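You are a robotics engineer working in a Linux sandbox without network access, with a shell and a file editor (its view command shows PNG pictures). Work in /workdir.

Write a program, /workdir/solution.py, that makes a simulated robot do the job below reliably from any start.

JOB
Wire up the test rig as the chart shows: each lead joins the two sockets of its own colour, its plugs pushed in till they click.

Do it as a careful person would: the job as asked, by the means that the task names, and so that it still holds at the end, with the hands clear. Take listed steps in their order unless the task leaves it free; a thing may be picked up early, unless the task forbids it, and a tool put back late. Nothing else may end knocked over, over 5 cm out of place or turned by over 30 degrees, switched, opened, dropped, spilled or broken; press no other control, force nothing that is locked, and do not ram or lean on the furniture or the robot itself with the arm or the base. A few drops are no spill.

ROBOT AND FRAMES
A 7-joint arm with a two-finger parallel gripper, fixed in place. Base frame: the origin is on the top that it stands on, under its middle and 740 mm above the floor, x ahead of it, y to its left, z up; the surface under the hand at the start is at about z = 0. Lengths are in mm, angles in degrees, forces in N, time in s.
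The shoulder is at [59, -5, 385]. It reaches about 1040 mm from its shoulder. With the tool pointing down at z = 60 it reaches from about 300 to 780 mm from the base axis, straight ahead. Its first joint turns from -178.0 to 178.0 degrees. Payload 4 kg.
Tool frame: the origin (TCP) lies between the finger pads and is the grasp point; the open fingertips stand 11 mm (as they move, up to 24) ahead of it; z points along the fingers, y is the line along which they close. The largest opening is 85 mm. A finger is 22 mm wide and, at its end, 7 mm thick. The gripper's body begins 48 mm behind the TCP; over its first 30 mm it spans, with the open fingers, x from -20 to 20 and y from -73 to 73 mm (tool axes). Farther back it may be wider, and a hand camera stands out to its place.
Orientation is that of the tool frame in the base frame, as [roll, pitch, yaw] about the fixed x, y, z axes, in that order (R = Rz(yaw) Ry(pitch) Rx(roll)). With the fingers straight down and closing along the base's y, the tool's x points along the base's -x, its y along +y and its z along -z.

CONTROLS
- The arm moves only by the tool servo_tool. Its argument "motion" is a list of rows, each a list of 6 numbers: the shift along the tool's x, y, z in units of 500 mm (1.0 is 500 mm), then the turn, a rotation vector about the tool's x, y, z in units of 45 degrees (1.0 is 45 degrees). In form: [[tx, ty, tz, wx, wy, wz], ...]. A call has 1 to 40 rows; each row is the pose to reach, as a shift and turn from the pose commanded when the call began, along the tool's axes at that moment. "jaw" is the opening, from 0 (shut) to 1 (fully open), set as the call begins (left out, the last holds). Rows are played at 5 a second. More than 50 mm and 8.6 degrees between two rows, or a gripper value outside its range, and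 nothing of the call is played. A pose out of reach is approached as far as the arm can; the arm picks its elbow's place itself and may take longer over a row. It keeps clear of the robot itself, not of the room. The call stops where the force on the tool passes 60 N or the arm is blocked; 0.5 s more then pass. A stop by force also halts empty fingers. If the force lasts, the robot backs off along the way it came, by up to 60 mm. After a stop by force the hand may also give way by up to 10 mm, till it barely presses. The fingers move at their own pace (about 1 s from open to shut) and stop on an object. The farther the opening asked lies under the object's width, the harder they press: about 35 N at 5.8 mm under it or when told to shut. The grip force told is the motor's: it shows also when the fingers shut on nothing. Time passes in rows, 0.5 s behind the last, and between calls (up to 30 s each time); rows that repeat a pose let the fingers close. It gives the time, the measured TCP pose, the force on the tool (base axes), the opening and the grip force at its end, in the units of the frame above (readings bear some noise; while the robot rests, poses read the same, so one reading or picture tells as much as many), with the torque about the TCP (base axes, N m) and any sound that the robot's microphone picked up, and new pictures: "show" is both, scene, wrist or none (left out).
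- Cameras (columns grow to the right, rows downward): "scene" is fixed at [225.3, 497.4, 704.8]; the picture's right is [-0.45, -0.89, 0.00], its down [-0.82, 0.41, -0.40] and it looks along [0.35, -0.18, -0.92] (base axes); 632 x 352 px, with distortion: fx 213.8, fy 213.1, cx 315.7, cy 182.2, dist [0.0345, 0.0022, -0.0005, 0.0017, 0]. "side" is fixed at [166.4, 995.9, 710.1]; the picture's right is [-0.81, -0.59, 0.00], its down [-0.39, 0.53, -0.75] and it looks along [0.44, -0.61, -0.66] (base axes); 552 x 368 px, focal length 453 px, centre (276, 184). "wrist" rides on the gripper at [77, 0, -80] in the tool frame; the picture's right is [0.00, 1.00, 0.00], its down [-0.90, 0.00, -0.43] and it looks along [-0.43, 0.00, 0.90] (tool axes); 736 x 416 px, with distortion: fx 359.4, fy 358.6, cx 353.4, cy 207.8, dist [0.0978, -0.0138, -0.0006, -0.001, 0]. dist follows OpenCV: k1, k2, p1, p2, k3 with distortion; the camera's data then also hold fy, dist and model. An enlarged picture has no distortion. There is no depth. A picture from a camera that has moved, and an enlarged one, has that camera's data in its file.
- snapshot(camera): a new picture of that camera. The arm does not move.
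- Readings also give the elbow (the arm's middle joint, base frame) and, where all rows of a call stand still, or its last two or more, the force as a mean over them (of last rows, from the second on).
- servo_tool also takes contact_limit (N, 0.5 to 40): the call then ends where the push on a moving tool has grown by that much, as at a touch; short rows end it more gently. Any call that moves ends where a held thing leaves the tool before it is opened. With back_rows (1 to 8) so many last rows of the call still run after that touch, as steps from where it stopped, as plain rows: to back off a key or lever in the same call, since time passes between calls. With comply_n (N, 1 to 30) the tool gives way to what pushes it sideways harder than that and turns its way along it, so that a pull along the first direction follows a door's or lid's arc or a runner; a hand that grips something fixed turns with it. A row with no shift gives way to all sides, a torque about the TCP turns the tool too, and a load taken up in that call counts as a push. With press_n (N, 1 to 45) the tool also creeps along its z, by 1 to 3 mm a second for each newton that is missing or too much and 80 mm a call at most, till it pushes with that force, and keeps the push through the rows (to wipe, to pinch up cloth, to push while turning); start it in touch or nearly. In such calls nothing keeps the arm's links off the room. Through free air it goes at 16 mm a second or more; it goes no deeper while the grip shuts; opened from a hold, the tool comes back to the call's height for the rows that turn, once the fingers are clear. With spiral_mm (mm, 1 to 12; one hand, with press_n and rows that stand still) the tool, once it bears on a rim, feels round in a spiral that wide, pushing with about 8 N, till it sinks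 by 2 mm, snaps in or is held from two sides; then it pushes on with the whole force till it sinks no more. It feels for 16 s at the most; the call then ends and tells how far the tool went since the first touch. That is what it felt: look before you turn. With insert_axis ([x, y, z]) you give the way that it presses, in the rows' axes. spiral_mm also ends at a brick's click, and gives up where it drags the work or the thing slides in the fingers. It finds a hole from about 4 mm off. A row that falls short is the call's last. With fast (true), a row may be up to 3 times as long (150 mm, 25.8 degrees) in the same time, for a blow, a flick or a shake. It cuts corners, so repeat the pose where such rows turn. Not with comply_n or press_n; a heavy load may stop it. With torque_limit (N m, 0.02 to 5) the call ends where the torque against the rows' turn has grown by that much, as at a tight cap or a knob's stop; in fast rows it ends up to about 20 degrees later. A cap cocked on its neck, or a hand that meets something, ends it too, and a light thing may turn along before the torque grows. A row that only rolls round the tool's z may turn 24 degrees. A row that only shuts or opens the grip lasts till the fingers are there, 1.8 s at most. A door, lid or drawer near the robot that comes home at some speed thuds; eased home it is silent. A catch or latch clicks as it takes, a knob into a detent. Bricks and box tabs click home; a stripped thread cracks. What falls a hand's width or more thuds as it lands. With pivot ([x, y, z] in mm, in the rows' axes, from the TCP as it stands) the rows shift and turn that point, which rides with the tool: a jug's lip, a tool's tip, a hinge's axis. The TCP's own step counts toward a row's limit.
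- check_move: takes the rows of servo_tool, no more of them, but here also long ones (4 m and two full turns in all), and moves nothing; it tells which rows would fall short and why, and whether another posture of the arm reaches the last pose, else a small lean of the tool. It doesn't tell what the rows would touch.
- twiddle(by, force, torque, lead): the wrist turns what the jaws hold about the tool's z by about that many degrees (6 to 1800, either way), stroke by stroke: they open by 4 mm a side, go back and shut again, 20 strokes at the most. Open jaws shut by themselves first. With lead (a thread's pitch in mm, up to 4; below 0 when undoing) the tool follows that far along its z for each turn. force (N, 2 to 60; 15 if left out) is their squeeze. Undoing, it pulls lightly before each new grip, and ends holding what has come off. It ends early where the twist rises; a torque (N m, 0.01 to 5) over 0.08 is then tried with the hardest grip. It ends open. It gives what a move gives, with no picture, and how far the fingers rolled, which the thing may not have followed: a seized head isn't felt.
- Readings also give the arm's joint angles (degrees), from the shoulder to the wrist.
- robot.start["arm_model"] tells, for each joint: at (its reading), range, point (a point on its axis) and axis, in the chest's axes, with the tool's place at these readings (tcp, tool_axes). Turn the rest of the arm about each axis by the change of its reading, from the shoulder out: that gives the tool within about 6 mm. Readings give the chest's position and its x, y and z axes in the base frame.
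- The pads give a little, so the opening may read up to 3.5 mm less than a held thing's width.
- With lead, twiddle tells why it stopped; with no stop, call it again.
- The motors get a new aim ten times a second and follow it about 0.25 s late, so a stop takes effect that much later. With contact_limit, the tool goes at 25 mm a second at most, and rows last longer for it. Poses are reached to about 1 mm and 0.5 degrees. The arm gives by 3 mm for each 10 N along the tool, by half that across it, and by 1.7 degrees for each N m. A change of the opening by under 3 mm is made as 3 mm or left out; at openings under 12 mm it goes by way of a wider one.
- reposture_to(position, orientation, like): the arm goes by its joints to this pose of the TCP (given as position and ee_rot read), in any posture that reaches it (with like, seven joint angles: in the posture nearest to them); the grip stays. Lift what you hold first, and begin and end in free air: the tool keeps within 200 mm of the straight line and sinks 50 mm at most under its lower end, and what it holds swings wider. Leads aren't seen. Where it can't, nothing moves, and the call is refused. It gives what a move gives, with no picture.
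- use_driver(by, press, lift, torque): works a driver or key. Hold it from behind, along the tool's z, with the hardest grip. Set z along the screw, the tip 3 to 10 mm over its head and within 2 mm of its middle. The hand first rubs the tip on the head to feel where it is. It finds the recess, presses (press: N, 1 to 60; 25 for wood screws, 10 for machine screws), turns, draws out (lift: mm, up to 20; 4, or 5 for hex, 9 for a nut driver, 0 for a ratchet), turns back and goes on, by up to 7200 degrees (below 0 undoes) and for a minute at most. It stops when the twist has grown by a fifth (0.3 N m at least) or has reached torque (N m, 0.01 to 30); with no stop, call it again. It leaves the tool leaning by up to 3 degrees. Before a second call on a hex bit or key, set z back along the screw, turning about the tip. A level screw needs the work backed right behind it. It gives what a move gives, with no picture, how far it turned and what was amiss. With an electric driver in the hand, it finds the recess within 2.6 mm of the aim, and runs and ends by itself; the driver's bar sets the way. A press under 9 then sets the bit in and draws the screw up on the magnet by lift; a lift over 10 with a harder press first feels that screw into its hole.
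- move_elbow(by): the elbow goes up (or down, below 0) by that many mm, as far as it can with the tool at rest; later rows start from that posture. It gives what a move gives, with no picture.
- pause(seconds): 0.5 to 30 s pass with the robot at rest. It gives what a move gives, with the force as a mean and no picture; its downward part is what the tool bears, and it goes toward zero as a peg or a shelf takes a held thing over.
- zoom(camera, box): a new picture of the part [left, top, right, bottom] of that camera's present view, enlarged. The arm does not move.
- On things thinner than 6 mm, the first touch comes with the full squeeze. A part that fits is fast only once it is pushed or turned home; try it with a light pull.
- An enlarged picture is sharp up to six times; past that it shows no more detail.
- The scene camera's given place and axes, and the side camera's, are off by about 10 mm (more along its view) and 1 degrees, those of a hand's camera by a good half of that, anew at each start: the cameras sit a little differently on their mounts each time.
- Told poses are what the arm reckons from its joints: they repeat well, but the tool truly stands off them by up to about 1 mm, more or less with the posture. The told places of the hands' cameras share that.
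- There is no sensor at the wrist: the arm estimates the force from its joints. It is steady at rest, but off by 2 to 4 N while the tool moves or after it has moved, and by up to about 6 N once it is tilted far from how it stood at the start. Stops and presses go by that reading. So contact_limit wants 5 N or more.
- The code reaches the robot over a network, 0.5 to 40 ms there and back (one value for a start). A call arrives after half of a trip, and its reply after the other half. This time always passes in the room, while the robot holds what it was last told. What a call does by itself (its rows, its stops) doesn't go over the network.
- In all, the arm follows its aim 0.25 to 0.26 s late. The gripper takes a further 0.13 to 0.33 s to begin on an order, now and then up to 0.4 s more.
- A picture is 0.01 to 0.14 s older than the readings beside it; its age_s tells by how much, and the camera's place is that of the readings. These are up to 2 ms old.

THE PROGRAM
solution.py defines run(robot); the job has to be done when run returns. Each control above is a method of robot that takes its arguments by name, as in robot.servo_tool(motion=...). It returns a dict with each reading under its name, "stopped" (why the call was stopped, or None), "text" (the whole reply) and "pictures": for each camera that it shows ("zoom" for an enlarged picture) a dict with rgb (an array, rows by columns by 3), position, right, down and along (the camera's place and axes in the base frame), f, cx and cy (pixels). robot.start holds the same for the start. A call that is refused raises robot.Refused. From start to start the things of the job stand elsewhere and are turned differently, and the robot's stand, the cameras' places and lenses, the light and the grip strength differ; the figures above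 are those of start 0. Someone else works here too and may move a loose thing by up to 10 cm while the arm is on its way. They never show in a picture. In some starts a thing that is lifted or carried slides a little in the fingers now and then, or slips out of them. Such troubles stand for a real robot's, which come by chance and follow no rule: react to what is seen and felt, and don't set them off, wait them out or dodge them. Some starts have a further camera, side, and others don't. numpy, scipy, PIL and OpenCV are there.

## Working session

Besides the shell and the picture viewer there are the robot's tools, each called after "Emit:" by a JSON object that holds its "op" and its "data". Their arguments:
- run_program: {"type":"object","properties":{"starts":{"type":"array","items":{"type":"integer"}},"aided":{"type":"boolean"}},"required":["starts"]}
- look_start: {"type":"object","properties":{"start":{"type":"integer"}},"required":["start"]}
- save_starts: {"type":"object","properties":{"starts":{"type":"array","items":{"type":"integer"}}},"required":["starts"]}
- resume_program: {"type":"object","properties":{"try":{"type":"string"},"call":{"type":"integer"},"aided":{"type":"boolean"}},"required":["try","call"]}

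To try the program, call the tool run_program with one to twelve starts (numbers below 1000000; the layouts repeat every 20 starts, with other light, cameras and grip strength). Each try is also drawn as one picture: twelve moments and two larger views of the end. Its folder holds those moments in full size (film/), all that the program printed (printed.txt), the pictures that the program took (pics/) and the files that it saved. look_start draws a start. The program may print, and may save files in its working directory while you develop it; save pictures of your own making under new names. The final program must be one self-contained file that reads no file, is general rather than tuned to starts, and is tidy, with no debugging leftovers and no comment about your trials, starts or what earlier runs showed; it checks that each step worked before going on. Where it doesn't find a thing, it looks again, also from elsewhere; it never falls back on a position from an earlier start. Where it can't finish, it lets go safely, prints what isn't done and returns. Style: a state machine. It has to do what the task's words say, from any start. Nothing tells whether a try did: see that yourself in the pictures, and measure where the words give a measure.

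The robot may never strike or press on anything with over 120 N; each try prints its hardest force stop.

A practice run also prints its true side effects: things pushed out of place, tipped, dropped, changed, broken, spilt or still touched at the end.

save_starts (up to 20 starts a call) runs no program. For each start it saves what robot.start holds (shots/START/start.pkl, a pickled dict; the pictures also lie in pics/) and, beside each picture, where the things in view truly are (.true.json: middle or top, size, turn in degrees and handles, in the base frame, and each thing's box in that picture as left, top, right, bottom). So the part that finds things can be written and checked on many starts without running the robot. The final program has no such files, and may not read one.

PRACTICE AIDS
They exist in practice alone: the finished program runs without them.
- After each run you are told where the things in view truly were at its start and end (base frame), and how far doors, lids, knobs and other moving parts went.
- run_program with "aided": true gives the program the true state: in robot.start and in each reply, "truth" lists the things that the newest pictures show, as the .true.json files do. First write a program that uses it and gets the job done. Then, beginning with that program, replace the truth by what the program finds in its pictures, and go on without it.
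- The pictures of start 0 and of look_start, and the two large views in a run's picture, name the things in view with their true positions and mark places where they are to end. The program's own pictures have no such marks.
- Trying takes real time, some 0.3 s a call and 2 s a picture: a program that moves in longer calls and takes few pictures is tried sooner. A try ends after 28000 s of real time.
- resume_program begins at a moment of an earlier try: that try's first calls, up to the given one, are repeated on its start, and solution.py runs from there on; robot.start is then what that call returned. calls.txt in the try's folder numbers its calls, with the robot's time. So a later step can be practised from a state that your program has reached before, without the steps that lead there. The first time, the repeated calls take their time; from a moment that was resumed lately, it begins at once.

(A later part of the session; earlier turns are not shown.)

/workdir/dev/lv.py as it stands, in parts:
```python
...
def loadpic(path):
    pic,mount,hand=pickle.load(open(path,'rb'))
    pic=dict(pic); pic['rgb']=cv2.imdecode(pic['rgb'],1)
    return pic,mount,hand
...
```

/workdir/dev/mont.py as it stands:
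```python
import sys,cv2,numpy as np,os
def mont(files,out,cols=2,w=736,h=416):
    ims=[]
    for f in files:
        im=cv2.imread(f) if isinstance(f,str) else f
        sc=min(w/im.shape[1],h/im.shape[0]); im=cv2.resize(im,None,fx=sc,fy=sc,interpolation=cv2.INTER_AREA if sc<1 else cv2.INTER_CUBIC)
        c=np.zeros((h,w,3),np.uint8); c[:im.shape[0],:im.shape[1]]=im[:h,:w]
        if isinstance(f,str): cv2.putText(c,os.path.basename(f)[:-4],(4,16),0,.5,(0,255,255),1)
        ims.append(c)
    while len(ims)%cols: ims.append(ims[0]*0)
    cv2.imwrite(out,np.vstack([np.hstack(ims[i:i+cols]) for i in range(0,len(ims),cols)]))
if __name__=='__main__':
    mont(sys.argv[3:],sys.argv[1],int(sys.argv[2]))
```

View /workdir/dev/a.png

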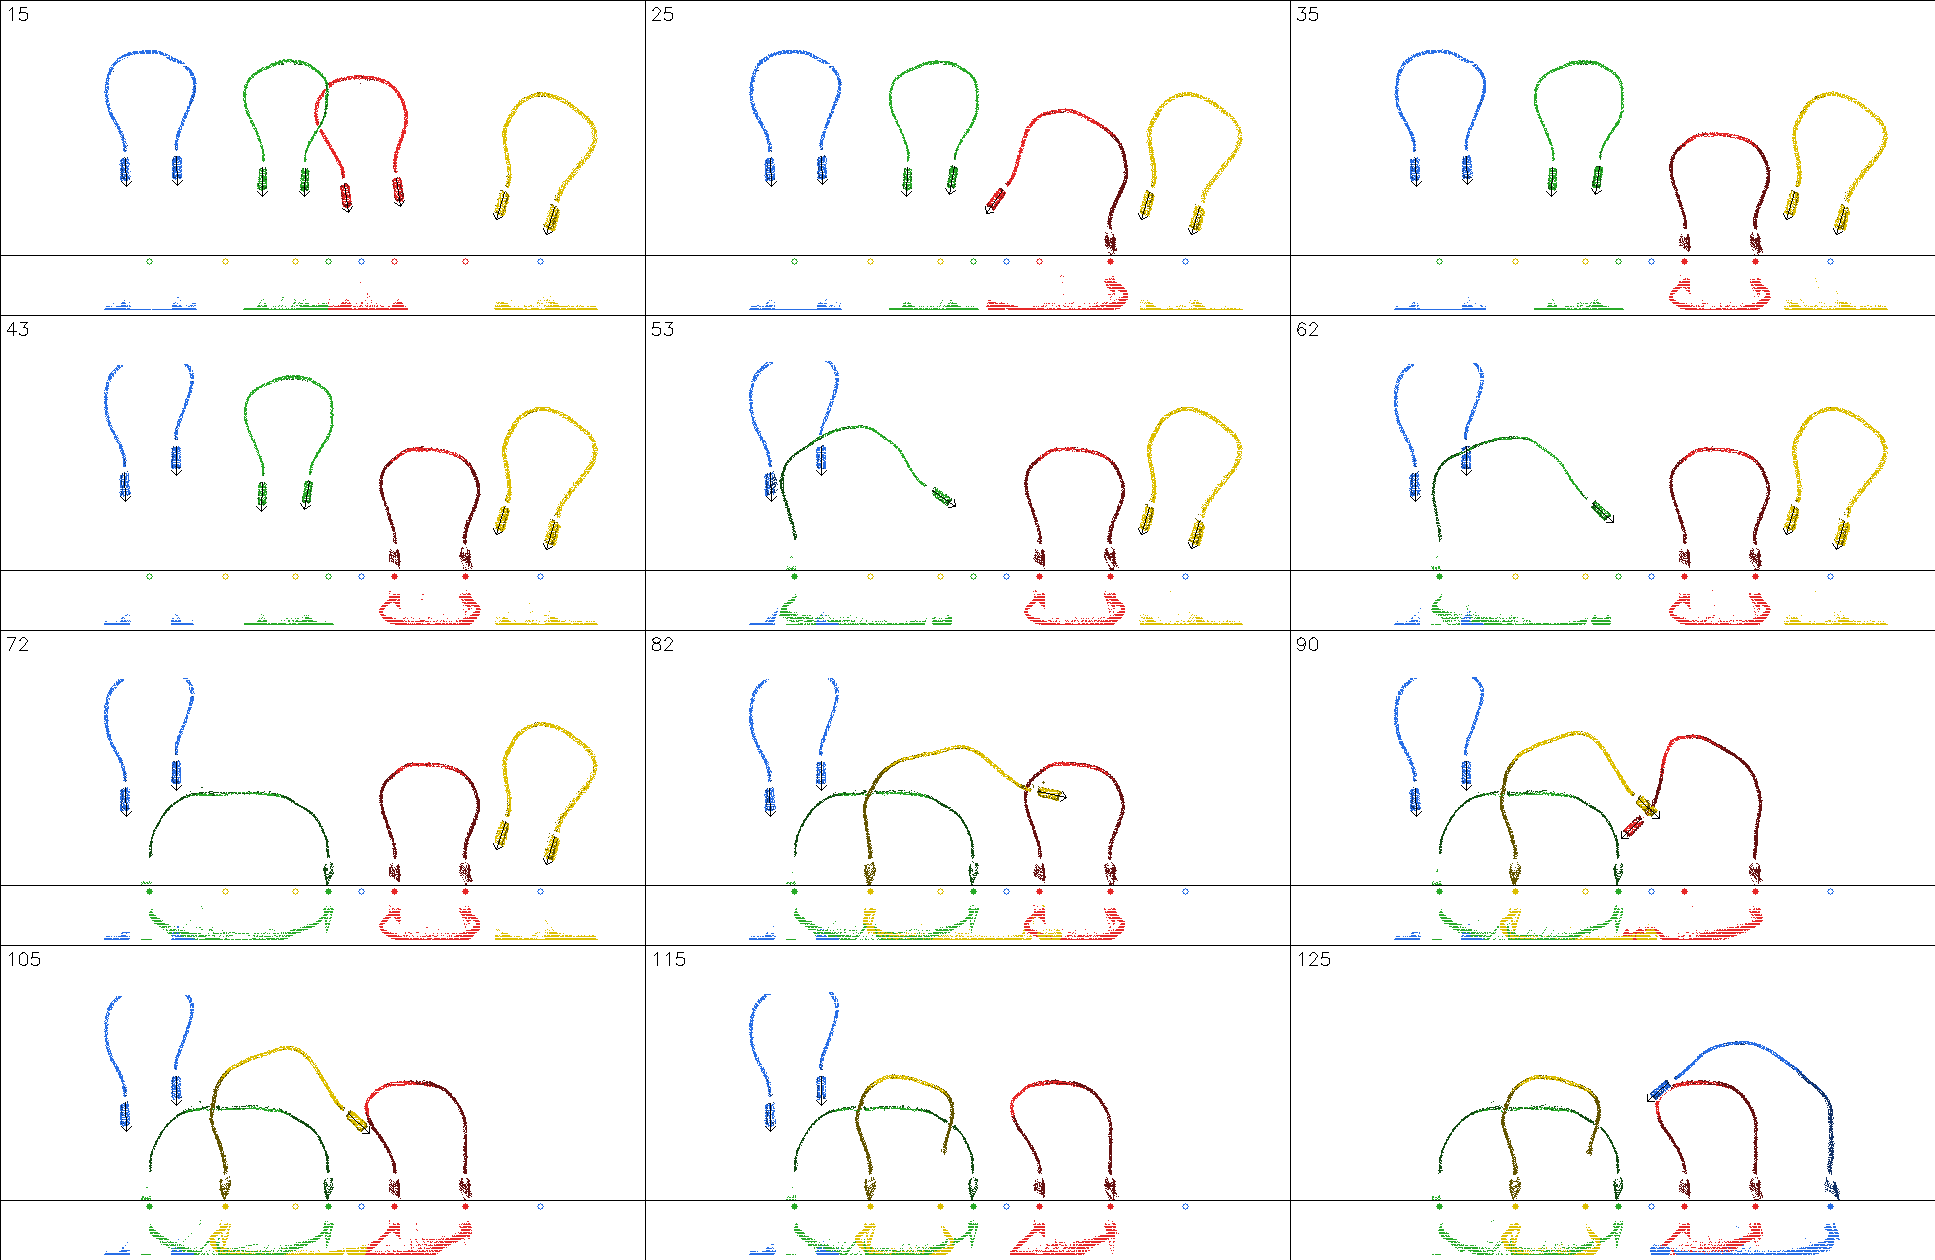

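```bash
cd /workdir && python3 - <<'EOF'
exec(open('dev/lv.py').read())
ims=[loadpic(f'runs/{r}/v{n:03d}.pkl')[0]['rgb'][:,:,::-1].copy() for r,n in (('013_start6',86),('013_start6',89),('013_start7',106),('013_start7',108),('013_start9',112),('013_start9',114))]
mont(ims,'dev/b.png',2,736,416)
EOF
```

```text
(no output)
```

View /workdir/dev/b.png

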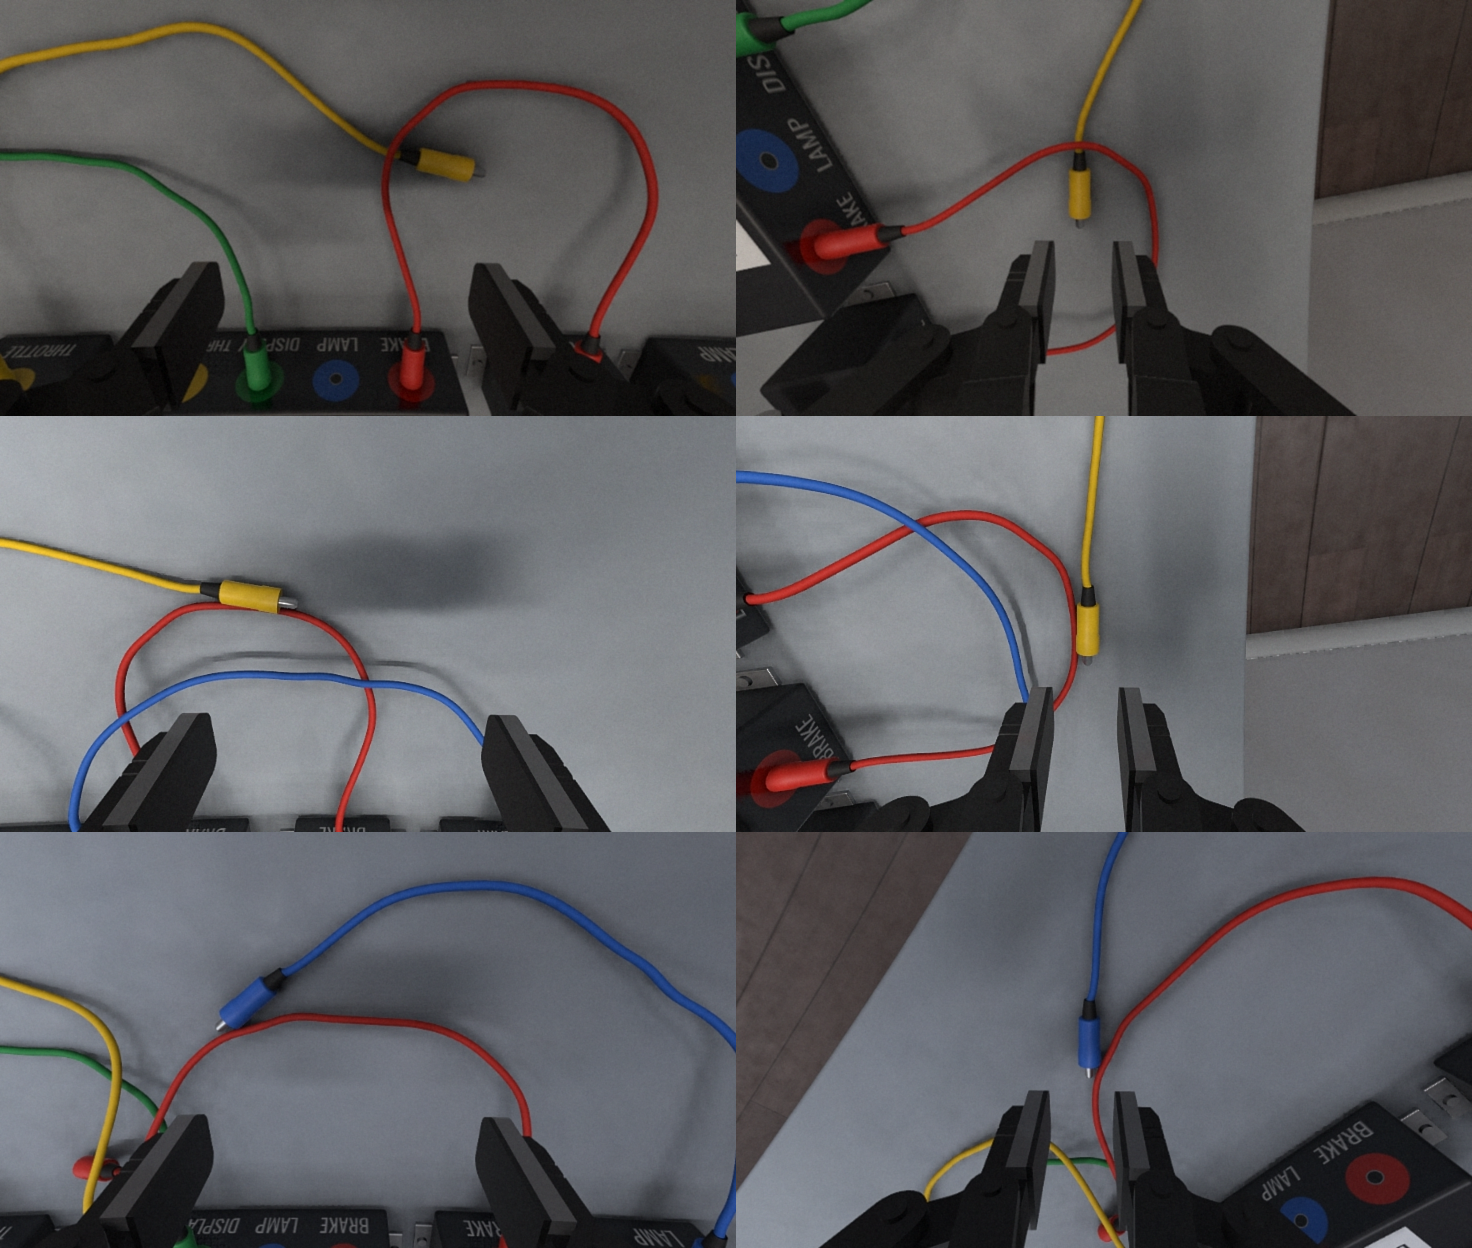

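Emit:
{"op": "run_program", "data": {"starts": [11,12,13,14,15,16,17,18,19], "aided": true}}

```text
start 11: the program ran to its end; ended at 602 s after 427 calls; force stops 0; side effects: none; picture: runs/014_start11/film.png
truly, at the start (base frame, mm): blue lead middle [48.0, 456.0, 3.0]; blue plug middle [130.0, 391.0, 6.0], turned -148.0 degrees; blue plug middle [72.0, 354.0, 6.0], turned -148.0 degrees; red lead middle [420.0, 519.0, 2.0]; red plug middle [454.0, 420.0, 6.0], turned 180.0 degrees; red plug middle [385.0, 421.0, 6.0], turned 180.0 degrees; yellow lead middle [664.0, 486.0, 3.0]; yellow plug middle [674.0, 382.0, 6.0], turned 166.0 degrees; yellow plug middle [606.0, 398.0, 6.0], turned 166.0 degrees; green lead middle [261.0, 510.0, 3.0]; green plug middle [331.0, 432.0, 6.0], turned -158.0 degrees; green plug middle [267.0, 406.0, 6.0], turned -158.0 degrees; wiring chart middle [475.0, 73.0, 133.0], turned 175.0 degrees
truly, at the end (base frame, mm): blue lead middle [510.0, 398.0, 27.0]; blue plug middle [630.0, 313.0, 40.0], turned -179.0 degrees; blue plug middle [392.0, 313.0, 40.0], turned -180.0 degrees; red lead middle [464.0, 407.0, 19.0]; red plug middle [530.0, 313.0, 40.0], turned -180.0 degrees; red plug middle [436.0, 313.0, 40.0], turned -180.0 degrees; yellow lead middle [256.0, 411.0, 19.0]; yellow plug middle [304.0, 313.0, 40.0], turned -180.0 degrees; yellow plug middle [210.0, 313.0, 40.0], turned 180.0 degrees; green lead middle [229.0, 395.0, 19.0]; green plug middle [348.0, 313.0, 40.0], turned -180.0 degrees; green plug middle [110.0, 313.0, 40.0], turned 180.0 degrees; wiring chart middle [475.0, 73.0, 133.0], turned 175.0 degrees
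lo su, R+, R+, Bp_, G+, G+, Y+, Y_, Y+, B ap gr ca in al pr2 pu re, B ap gr ca in la re, B+ ov ve, Rh ap gr pu re ov ve fi

start 12: the program ran to its end; ended at 907 s after 622 calls; force stops 0; side effects: none; picture: runs/014_start12/film.png
truly, at the start (base frame, mm): blue lead middle [192.0, 555.0, 0.0]; blue plug middle [277.0, 493.0, 6.0], turned -145.0 degrees; blue plug middle [220.0, 454.0, 6.0], turned -145.0 degrees; red lead middle [456.0, 470.0, 4.0]; red plug middle [533.0, 399.0, 6.0], turned -156.0 degrees; red plug middle [464.0, 362.0, 6.0], turned -157.0 degrees; yellow lead middle [694.0, 549.0, 0.0]; yellow plug middle [714.0, 446.0, 6.0], turned 172.0 degrees; yellow plug middle [647.0, 455.0, 6.0], turned 172.0 degrees; green lead middle [370.0, 468.0, 4.0]; green plug middle [386.0, 361.0, 6.0], turned 171.0 degrees; green plug middle [321.0, 381.0, 6.0], turned 173.0 degrees; wiring chart middle [589.0, 103.0, 133.0], turned -176.0 degrees
truly, at the end (base frame, mm): blue lead middle [612.0, 395.0, 18.0]; blue plug middle [730.0, 313.0, 40.0], turned -179.0 degrees; blue plug middle [492.0, 313.0, 40.0], turned 180.0 degrees; red lead middle [554.0, 401.0, 30.0]; red plug middle [630.0, 313.0, 40.0], turned -180.0 degrees; red plug middle [536.0, 313.0, 40.0], turned -179.0 degrees; yellow lead middle [357.0, 410.0, 19.0]; yellow plug middle [404.0, 313.0, 40.0], turned -180.0 degrees; yellow plug middle [310.0, 313.0, 40.0], turned 180.0 degrees; green lead middle [332.0, 394.0, 17.0]; green plug middle [448.0, 313.0, 40.0], turned -179.0 degrees; green plug middle [210.0, 313.0, 40.0], turned 179.0 degrees; wiring chart middle [589.0, 103.0, 133.0], turned -176.0 degrees
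lo su, Rp_, G+, Rp_, G ap gr ca in al pr2 pu re, B ap gr ca in al pr2 pu re, B+, Y ap gr ca in la re, Y+, Y+, Rc_, R+, Rc ap gr la re, Rc_, Rc_, Rc_, Rc_, Rc_ ov ve ch, R+, Rc_, R+ ov ve fi

start 13: the program ran to its end; ended at 471 s after 323 calls; force stops 0; side effects: none; picture: runs/014_start13/film.png
truly, at the start (base frame, mm): blue lead middle [245.0, 528.0, 3.0]; blue plug middle [286.0, 428.0, 7.0], turned -176.0 degrees; blue plug middle [215.0, 429.0, 7.0], turned -176.0 degrees; red lead middle [480.0, 448.0, 3.0]; red plug middle [492.0, 344.0, 6.0], turned 167.0 degrees; red plug middle [424.0, 360.0, 6.0], turned 167.0 degrees; yellow lead middle [591.0, 548.0, 0.0]; yellow plug middle [623.0, 449.0, 6.0], turned 179.0 degrees; yellow plug middle [555.0, 450.0, 6.0], turned 179.0 degrees; green lead middle [249.0, 447.0, 3.0]; green plug middle [297.0, 353.0, 6.0], turned -173.0 degrees; green plug middle [228.0, 344.0, 6.0], turned -172.0 degrees
truly, at the end (base frame, mm): blue lead middle [510.0, 397.0, 26.0]; blue plug middle [630.0, 313.0, 40.0], turned -179.0 degrees; blue plug middle [392.0, 313.0, 40.0], turned -180.0 degrees; red lead middle [484.0, 410.0, 18.0]; red plug middle [530.0, 313.0, 40.0], turned -180.0 degrees; red plug middle [436.0, 313.0, 40.0], turned -180.0 degrees; yellow lead middle [256.0, 410.0, 20.0]; yellow plug middle [304.0, 313.0, 40.0], turned -180.0 degrees; yellow plug middle [210.0, 313.0, 40.0], turned 180.0 degrees; green lead middle [229.0, 395.0, 19.0]; green plug middle [348.0, 313.0, 40.0], turned -180.0 degrees; green plug middle [110.0, 313.0, 40.0], turned 180.0 degrees; wiring chart middle [400.0, 27.0, 133.0], turned -170.0 degrees
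lo su, Yp_, R+, R+, B+, B+, G+, G+, Y+, Y+ ov ve fi

start 14: the program ran to its end; ended at 741 s after 497 calls; force stops 0; side effects: none; picture: runs/014_start14/film.png
truly, at the start (base frame, mm): blue lead middle [289.0, 490.0, 3.0]; blue plug middle [257.0, 389.0, 7.0], turned 144.0 degrees; blue plug middle [202.0, 433.0, 6.0], turned 144.0 degrees; red lead middle [550.0, 482.0, 3.0]; red plug middle [575.0, 380.0, 6.0], turned 175.0 degrees; red plug middle [507.0, 386.0, 6.0], turned 175.0 degrees; yellow lead middle [706.0, 486.0, 3.0]; yellow plug middle [739.0, 386.0, 6.0], turned 179.0 degrees; yellow plug middle [669.0, 388.0, 6.0], turned 179.0 degrees; green lead middle [329.0, 462.0, 4.0]; green plug middle [414.0, 402.0, 6.0], turned -146.0 degrees; green plug middle [359.0, 360.0, 6.0], turned -144.0 degrees; wiring chart middle [412.0, 41.0, 133.0], turned -171.0 degrees
truly, at the end (base frame, mm): blue lead middle [606.0, 347.0, 40.0]; blue plug middle [668.0, 391.0, 6.0], turned -116.0 degrees; blue plug middle [493.0, 314.0, 40.0], turned -3.0 degrees; red lead middle [582.0, 410.0, 20.0]; red plug middle [630.0, 313.0, 40.0], turned -180.0 degrees; red plug middle [536.0, 313.0, 40.0], turned -180.0 degrees; yellow lead middle [362.0, 410.0, 22.0]; yellow plug middle [310.0, 313.0, 40.0], turned 0.0 degrees; yellow plug middle [404.0, 313.0, 40.0], turned 0.0 degrees; green lead middle [329.0, 395.0, 18.0]; green plug middle [448.0, 313.0, 40.0], turned -179.0 degrees; green plug middle [210.0, 313.0, 40.0], turned 180.0 degrees
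lo su, R+, R+, Bp_, Bp_, G ap gr ca in la re, G+, Bp_, G+, Y ap gr ca in la re, Y+, Y+, B_, B+, B+ ov ch, B ap gr ca in la re ov ch ov ch ov ch fi
Not done: a plug of the blue lead is not in.

start 15: the program ran to its end; ended at 643 s after 446 calls; force stops 0; side effects: none; picture: runs/014_start15/film.png
truly, at the start (base frame, mm): blue lead middle [178.0, 449.0, 3.0]; blue plug middle [259.0, 382.0, 6.0], turned -149.0 degrees; blue plug middle [200.0, 346.0, 6.0], turned -149.0 degrees; red lead middle [565.0, 478.0, 4.0]; red plug middle [560.0, 381.0, 6.0], turned 157.0 degrees; red plug middle [500.0, 389.0, 6.0], turned 158.0 degrees; yellow lead middle [573.0, 555.0, 0.0]; yellow plug middle [636.0, 469.0, 6.0], turned -164.0 degrees; yellow plug middle [567.0, 452.0, 6.0], turned -163.0 degrees; green lead middle [331.0, 455.0, 3.0]; green plug middle [395.0, 372.0, 6.0], turned -162.0 degrees; green plug middle [329.0, 350.0, 6.0], turned -162.0 degrees
truly, at the end (base frame, mm): blue lead middle [610.0, 398.0, 28.0]; blue plug middle [730.0, 313.0, 40.0], turned -179.0 degrees; blue plug middle [492.0, 313.0, 40.0], turned -180.0 degrees; red lead middle [533.0, 375.0, 30.0]; red plug middle [629.0, 314.0, 41.0], turned 2.0 degrees; red plug middle [536.0, 313.0, 40.0], turned 0.0 degrees; yellow lead middle [391.0, 397.0, 21.0]; yellow plug middle [404.0, 313.0, 40.0], turned 180.0 degrees; yellow plug middle [310.0, 313.0, 40.0], turned 179.0 degrees; green lead middle [329.0, 395.0, 17.0]; green plug middle [448.0, 313.0, 40.0], turned -179.0 degrees; green plug middle [210.0, 313.0, 40.0], turned 180.0 degrees
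lo su su su, Bp_, Bp_, G ap gr ca in la re, G+, G ap gr ca in la re, G+, Y ap gr ca in al pr2 pu re, Y+, R+, R+, B+, B+ ov ve fi

start 16: the program ran to its end; ended at 634 s after 421 calls; force stops 0; side effects: none; picture: runs/014_start16/film.png
truly, at the start (base frame, mm): blue lead middle [177.0, 492.0, 3.0]; blue plug middle [219.0, 396.0, 6.0], turned -175.0 degrees; blue plug middle [150.0, 390.0, 6.0], turned -175.0 degrees; red lead middle [370.0, 498.0, 4.0]; red plug middle [436.0, 416.0, 6.0], turned -159.0 degrees; red plug middle [368.0, 390.0, 7.0], turned -163.0 degrees; yellow lead middle [638.0, 549.0, 1.0]; yellow plug middle [620.0, 445.0, 6.0], turned 151.0 degrees; yellow plug middle [561.0, 478.0, 6.0], turned 151.0 degrees; green lead middle [327.0, 500.0, 4.0]; green plug middle [326.0, 395.0, 6.0], turned 161.0 degrees; green plug middle [260.0, 418.0, 6.0], turned 160.0 degrees
truly, at the end (base frame, mm): blue lead middle [511.0, 397.0, 25.0]; blue plug middle [630.0, 313.0, 40.0], turned -179.0 degrees; blue plug middle [392.0, 313.0, 40.0], turned 180.0 degrees; red lead middle [481.0, 410.0, 18.0]; red plug middle [530.0, 313.0, 40.0], turned -179.0 degrees; red plug middle [436.0, 313.0, 40.0], turned -179.0 degrees; yellow lead middle [255.0, 413.0, 20.0]; yellow plug middle [304.0, 314.0, 40.0], turned 179.0 degrees; yellow plug middle [210.0, 313.0, 40.0], turned 180.0 degrees; green lead middle [228.0, 392.0, 36.0]; green plug middle [348.0, 313.0, 40.0], turned 0.0 degrees; green plug middle [110.0, 313.0, 40.0], turned 180.0 degrees
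lo su, R+, R+, B+, B+, G+, Y+, Y ap gr re, Y+, Gc_, G ap gr ca in la re, Gc_, Gc_, G+ ov ve fi

start 17: the program ran to its end; ended at 739 s after 542 calls; force stops 0; side effects: none; picture: runs/014_start17/film.png
truly, at the start (base frame, mm): blue lead middle [400.0, 684.0, 3.0]; blue plug middle [332.0, 604.0, 6.0], turned 120.0 degrees; blue plug middle [297.0, 664.0, 6.0], turned 120.0 degrees; red lead middle [415.0, 340.0, 2.0]; red plug middle [311.0, 314.0, 6.0], turned 87.0 degrees; red plug middle [322.0, 376.0, 6.0], turned 87.0 degrees; yellow lead middle [456.0, 231.0, -1.0]; yellow plug middle [360.0, 190.0, 6.0], turned 95.0 degrees; yellow plug middle [355.0, 258.0, 6.0], turned 94.0 degrees; green lead middle [409.0, 474.0, 3.0]; green plug middle [313.0, 427.0, 6.0], turned 94.0 degrees; green plug middle [310.0, 496.0, 6.0], turned 99.0 degrees; wiring chart middle [-99.0, 556.0, 133.0], turned 96.0 degrees
truly, at the end (base frame, mm): blue lead middle [298.0, 289.0, 25.0]; blue plug middle [213.0, 170.0, 40.0], turned 91.0 degrees; blue plug middle [213.0, 408.0, 40.0], turned 90.0 degrees; red lead middle [310.0, 317.0, 18.0]; red plug middle [213.0, 270.0, 40.0], turned 90.0 degrees; red plug middle [213.0, 364.0, 40.0], turned 90.0 degrees; yellow lead middle [310.0, 543.0, 19.0]; yellow plug middle [213.0, 496.0, 40.0], turned 90.0 degrees; yellow plug middle [213.0, 590.0, 40.0], turned 90.0 degrees; green lead middle [297.0, 573.0, 28.0]; green plug middle [213.0, 690.0, 40.0], turned -90.0 degrees; green plug middle [213.0, 452.0, 40.0], turned -90.0 degrees; wiring chart middle [-99.0, 556.0, 133.0], turned 96.0 degrees
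lo su, Yp_, Yp_, R ap gr ca in al pr2 pu re, R+, B+, B+ ov ve, Bh ap gr pu re, Y+, Y+, G ap gr re, G ap gr ca in la re, G ap gr re, G ap gr re, G ap gr ca in la re, G ap gr ca in la re, G+, G+ ov ve fi

start 18: the program ran to its end; ended at 997 s after 678 calls; force stops 0; side effects: none; picture: runs/014_start18/film.png
truly, at the start (base frame, mm): blue lead middle [112.0, 453.0, 3.0]; blue plug middle [181.0, 373.0, 6.0], turned -158.0 degrees; blue plug middle [117.0, 348.0, 6.0], turned -158.0 degrees; red lead middle [538.0, 493.0, 3.0]; red plug middle [537.0, 388.0, 6.0], turned 160.0 degrees; red plug middle [472.0, 412.0, 6.0], turned 160.0 degrees; yellow lead middle [695.0, 462.0, 3.0]; yellow plug middle [684.0, 358.0, 6.0], turned 155.0 degrees; yellow plug middle [622.0, 387.0, 6.0], turned 155.0 degrees; green lead middle [306.0, 503.0, 3.0]; green plug middle [377.0, 425.0, 6.0], turned -157.0 degrees; green plug middle [313.0, 398.0, 6.0], turned -157.0 degrees; wiring chart middle [456.0, 91.0, 133.0], turned 178.0 degrees
truly, at the end (base frame, mm): blue lead middle [552.0, 393.0, 22.0]; blue plug middle [680.0, 313.0, 40.0], turned -179.0 degrees; blue plug middle [442.0, 313.0, 40.0], turned -180.0 degrees; red lead middle [510.0, 408.0, 22.0]; red plug middle [580.0, 313.0, 40.0], turned -180.0 degrees; red plug middle [486.0, 313.0, 40.0], turned 179.0 degrees; yellow lead middle [306.0, 411.0, 20.0]; yellow plug middle [354.0, 313.0, 40.0], turned -180.0 degrees; yellow plug middle [260.0, 313.0, 40.0], turned 180.0 degrees; green lead middle [279.0, 395.0, 19.0]; green plug middle [398.0, 313.0, 40.0], turned -180.0 degrees; green plug middle [160.0, 313.0, 40.0], turned 180.0 degrees; wiring chart middle [456.0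, 91.0, 133.0], turned 178.0 degrees
lo su, R+, R+, Bp_, G+, G+, Y+, Y_, Y ap gr ca in la re, Y+, B+, Bc_, Bc_, Bc_, Bc_, Bc_, Bc_ ov ve, Rh ap gr pu re ov ve ch, R+, Bc_, B ap gr ca in la re, Bc_, B+ ov ve fi

start 19: the program ran to its end; ended at 485 s after 324 calls; force stops 0; side effects: none; picture: runs/014_start19/film.png
truly, at the start (base frame, mm): blue lead middle [362.0, 729.0, 3.0]; blue plug middle [279.0, 665.0, 6.0], turned 109.0 degrees; blue plug middle [257.0, 730.0, 6.0], turned 109.0 degrees; red lead middle [390.0, 376.0, 3.0]; red plug middle [298.0, 325.0, 6.0], turned 99.0 degrees; red plug middle [287.0, 394.0, 6.0], turned 99.0 degrees; yellow lead middle [392.0, 193.0, 3.0]; yellow plug middle [287.0, 185.0, 6.0], turned 75.0 degrees; yellow plug middle [305.0, 252.0, 6.0], turned 75.0 degrees; green lead middle [425.0, 468.0, 4.0]; green plug middle [328.0, 426.0, 7.0], turned 93.0 degrees; green plug middle [323.0, 498.0, 6.0], turned 94.0 degrees; wiring chart middle [-58.0, 554.0, 133.0], turned 98.0 degrees
truly, at the end (base frame, mm): blue lead middle [298.0, 288.0, 27.0]; blue plug middle [213.0, 170.0, 40.0], turned 90.0 degrees; blue plug middle [213.0, 408.0, 40.0], turned 90.0 degrees; red lead middle [310.0, 316.0, 19.0]; red plug middle [213.0, 270.0, 40.0], turned 90.0 degrees; red plug middle [213.0, 364.0, 40.0], turned 90.0 degrees; yellow lead middle [310.0, 543.0, 19.0]; yellow plug middle [213.0, 496.0, 40.0], turned 90.0 degrees; yellow plug middle [213.0, 590.0, 40.0], turned 90.0 degrees; green lead middle [295.0, 571.0, 18.0]; green plug middle [213.0, 452.0, 40.0], turned 90.0 degrees; green plug middle [213.0, 690.0, 40.0], turned 89.0 degrees
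lo su, Bp_, G+, G+, Y+, Y+, R+, R+, B+, B+ ov ve fi
```

```bash
cd /workdir && ls && wc -l src/* && cat src/a_head.py src/b_arm.py
```

```text
dev
pics
runs
shots
solution.py
src
start0
  106 src/a_head.py
  107 src/b_arm.py
  293 src/c_view.py
  209 src/d_rig.py
  249 src/e_plan.py
  402 src/f_job.py
   98 src/z_debug.py
 1464 total
"""Wire up the test rig: each lead joins the two sockets of its own colour.

The sockets are measured with the hand camera, whose mount is calibrated on
them.  Then one plug after the other is found, gripped from above, measured in
the fingers and pushed home.  Lengths are in mm, angles in degrees, forces in N.
"""
import collections
import functools
import itertools
from dataclasses import dataclass

import cv2
import numpy as np
from scipy.optimize import least_squares
from scipy.spatial import ConvexHull, cKDTree
from scipy.spatial.transform import Rotation
from scipy.special import expit

UP = np.array([0.0, 0.0, 1.0])
HUES = {"red": 2, "yellow": 44, "green": 133, "blue": 218}

# A plug, along its axis from the middle of its body towards the pin.
BODY_HALF, BODY_RADIUS = 14.0, 6.0
COLLAR_FROM, COLLAR_RADIUS = 5.5, 6.5
PLUG_HALF = 24.0
LYING_HEIGHT, LYING_PITCH = 6.4, 1.4
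CORD_RADIUS, CORD_LENGTH = 2.0, 345.0

# The rig.
RING_DIAMETER = 27.0
SOCKET_HEIGHT = 40.0
MODULE_HEIGHT, FITTINGS_HEIGHT, FITTINGS_SETBACK = 66.0, 126.0, 8.0

# The hand.
FINGER_TIP, PAD_HALF = 24.0, 11.0
FULL_OPENING, GRIP_OPENING = 85.0, 22.0
REACH = (265.0, 718.0)


# ---------------------------------------------------------------- geometry

def unit(v):
    v = np.asarray(v, float)
    return v / np.linalg.norm(v, axis=-1, keepdims=True)


def wrap(angle):
    return (angle + 180.0) % 360.0 - 180.0


def bearing(v):
    return float(np.degrees(np.arctan2(v[1], v[0])))


def direction(heading, pitch=0.0):
    h, p = np.broadcast_arrays(np.radians(heading), np.radians(pitch))
    return np.stack([np.cos(h) * np.cos(p), np.sin(h) * np.cos(p), np.sin(p)], -1)


def turn(rotvec):
    return Rotation.from_rotvec(rotvec, degrees=True).as_matrix()


def tool_axes(heading, lean=0.0, roll=0.0):
    """Fingers down, camera side towards heading.  lean tips the wrist to the
    camera's side; roll then turns the tool about the level line of heading."""
    x = direction(heading, -lean)
    z = direction(heading, -lean - 90.0)
    return turn(direction(heading) * roll) @ np.column_stack([x, np.cross(z, x), z])


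@dataclass
class Pose:
    position: np.ndarray
    axes: np.ndarray

    def shifted(self, by):
        return Pose(self.position + by, self.axes)

    def to_base(self, points):
        return self.position + np.asarray(points) @ self.axes.T

    def to_local(self, points):
        return (np.asarray(points) - self.position) @ self.axes


@dataclass(eq=False)
class Plug:
    colour: str
    centre: np.ndarray
    axis: np.ndarray
    score: float = 0.0

    @property
    def tip(self):
        return self.centre + PLUG_HALF * self.axis

    @property
    def pitch(self):
        return float(np.degrees(np.arcsin(self.axis[2])))

    def in_base(self, pose):
        return Plug(self.colour, pose.to_base(self.centre), pose.axes @ self.axis, self.score)

    def in_frame(self, pose):
        return Plug(self.colour, pose.to_local(self.centre), self.axis @ pose.axes, self.score)


# --------------------------------------------------------------------- arm

class Arm:
    """Moves the tool through base-frame poses and keeps the newest reading."""

    ROW_SHIFT, ROW_TURN, MAX_ROWS = 45.0, 8.0, 40

    def __init__(self, robot):
        self.robot = robot
        self.note(robot.start)
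        self.aim = self.pose
        model = robot.start["arm_model"]
        points = np.array(model["point"])
        self.shoulder = np.array(robot.start["chest position"]) + points[1]
        self.hand_length = np.linalg.norm(points[5] - model["tcp"])

    def note(self, reading):
        self.reading = reading
        axes = Rotation.from_euler("xyz", reading["ee_rot"], degrees=True).as_matrix()
        self.pose = Pose(np.array(reading["position"], float), axes)

    @property
    def heading(self):
        return bearing(self.pose.axes[:, 0])

    @property
    def opening(self):
        return self.reading["grip_width"]

    @property
    def clicked(self):
        return any(sound in str(self.reading.get("heard")) for sound in ("snap", "click"))

    def in_reach(self, pose):
        wrist = pose.position - self.hand_length * pose.axes[:, 2]
        return REACH[0] <= np.linalg.norm(wrist - self.shoulder) <= REACH[1]

    def wrist_roll(self, pose):
        """The last joint's angle at pose, and the tool's turn that leads there."""
        swing = wrap(bearing(pose.position - self.shoulder)
                     - bearing(self.pose.position - self.shoulder))
        now = self.reading["joint angles"][-1]
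        then = wrap(now + bearing(pose.axes[:, 0]) - self.heading - swing)
        return then, then - now + swing

    def upright(self, place, heading, lean=0.0, rolls_only=False):
        """The reachable pose place(axes) that is tilted least from the one asked."""
        tilts = itertools.product([0] if rolls_only else range(-36, 37, 3), range(-36, 37, 2))
        for more, roll in sorted(tilts, key=lambda tilt: np.hypot(*tilt)):
            axes = tool_axes(heading, lean + more, roll)
            pose = Pose(place(axes), axes)
            if self.in_reach(pose):
                return pose
        return None

    def path_to(self, goal, step):
        """Poses along a straight line, turning the way that the wrist allows."""
        start = self.aim
        spin = self.wrist_roll(goal)[1]
        rest = Rotation.from_matrix((turn(UP * spin) @ start.axes).T @ goal.axes).as_rotvec(degrees=True)
        shift = goal.position - start.position
        count = int(np.ceil(max(np.linalg.norm(shift) / step,
                                (abs(spin) + np.linalg.norm(rest)) / self.ROW_TURN, 1)))
        return [Pose(start.position + shift * k, turn(UP * spin * k) @ start.axes @ turn(rest * k))
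                for k in np.arange(1, count + 1) / count]

    def play(self, poses, **options):
        start = self.aim
        rows = [[*(start.to_local(pose.position) / 500.0),
                 *(Rotation.from_matrix(start.axes.T @ pose.axes).as_rotvec(degrees=True) / 45.0)]
                for pose in poses]
        self.note(self.robot.servo_tool(motion=[[float(v) for v in row] for row in rows], **options))
        stopped = self.reading["stopped"]
        self.aim = self.pose if stopped else poses[-1]
        return not stopped

    def move(self, goal, step=ROW_SHIFT, rest=0, **options):
        """Goes straight to goal; tells whether it got there without a stop."""
        path = self.path_to(goal, step)
        while path:
            spin = np.cumsum([np.degrees(Rotation.from_matrix(a.axes.T @ b.axes).magnitude())
                              for a, b in zip([self.aim] + path, path)])
            count = min(self.MAX_ROWS - rest, int(np.searchsorted(spin, 150.0)))
            part, path = path[:count], path[count:]
            if not self.play(part + ([] if path else [goal] * rest), **options):
                return False
        return True

    def reach(self, goal, **options):
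        """Moves through free air and tells whether the tool is then at goal."""
        for _ in range(2):
            if not self.move(goal, rest=1, **options):
                return False
            if np.linalg.norm(self.pose.position - goal.position) < 3.0:
                return True
            self.aim = self.pose
        return False

    def rise(self, height, **options):
        """Goes straight up to that height, unless it is above it."""
        here = self.aim
        return self.move(here.shifted(UP * max(height - here.position[2], 0.0)), **options)

    def set_opening(self, width):
        self.play([self.aim], jaw=width / FULL_OPENING)
```

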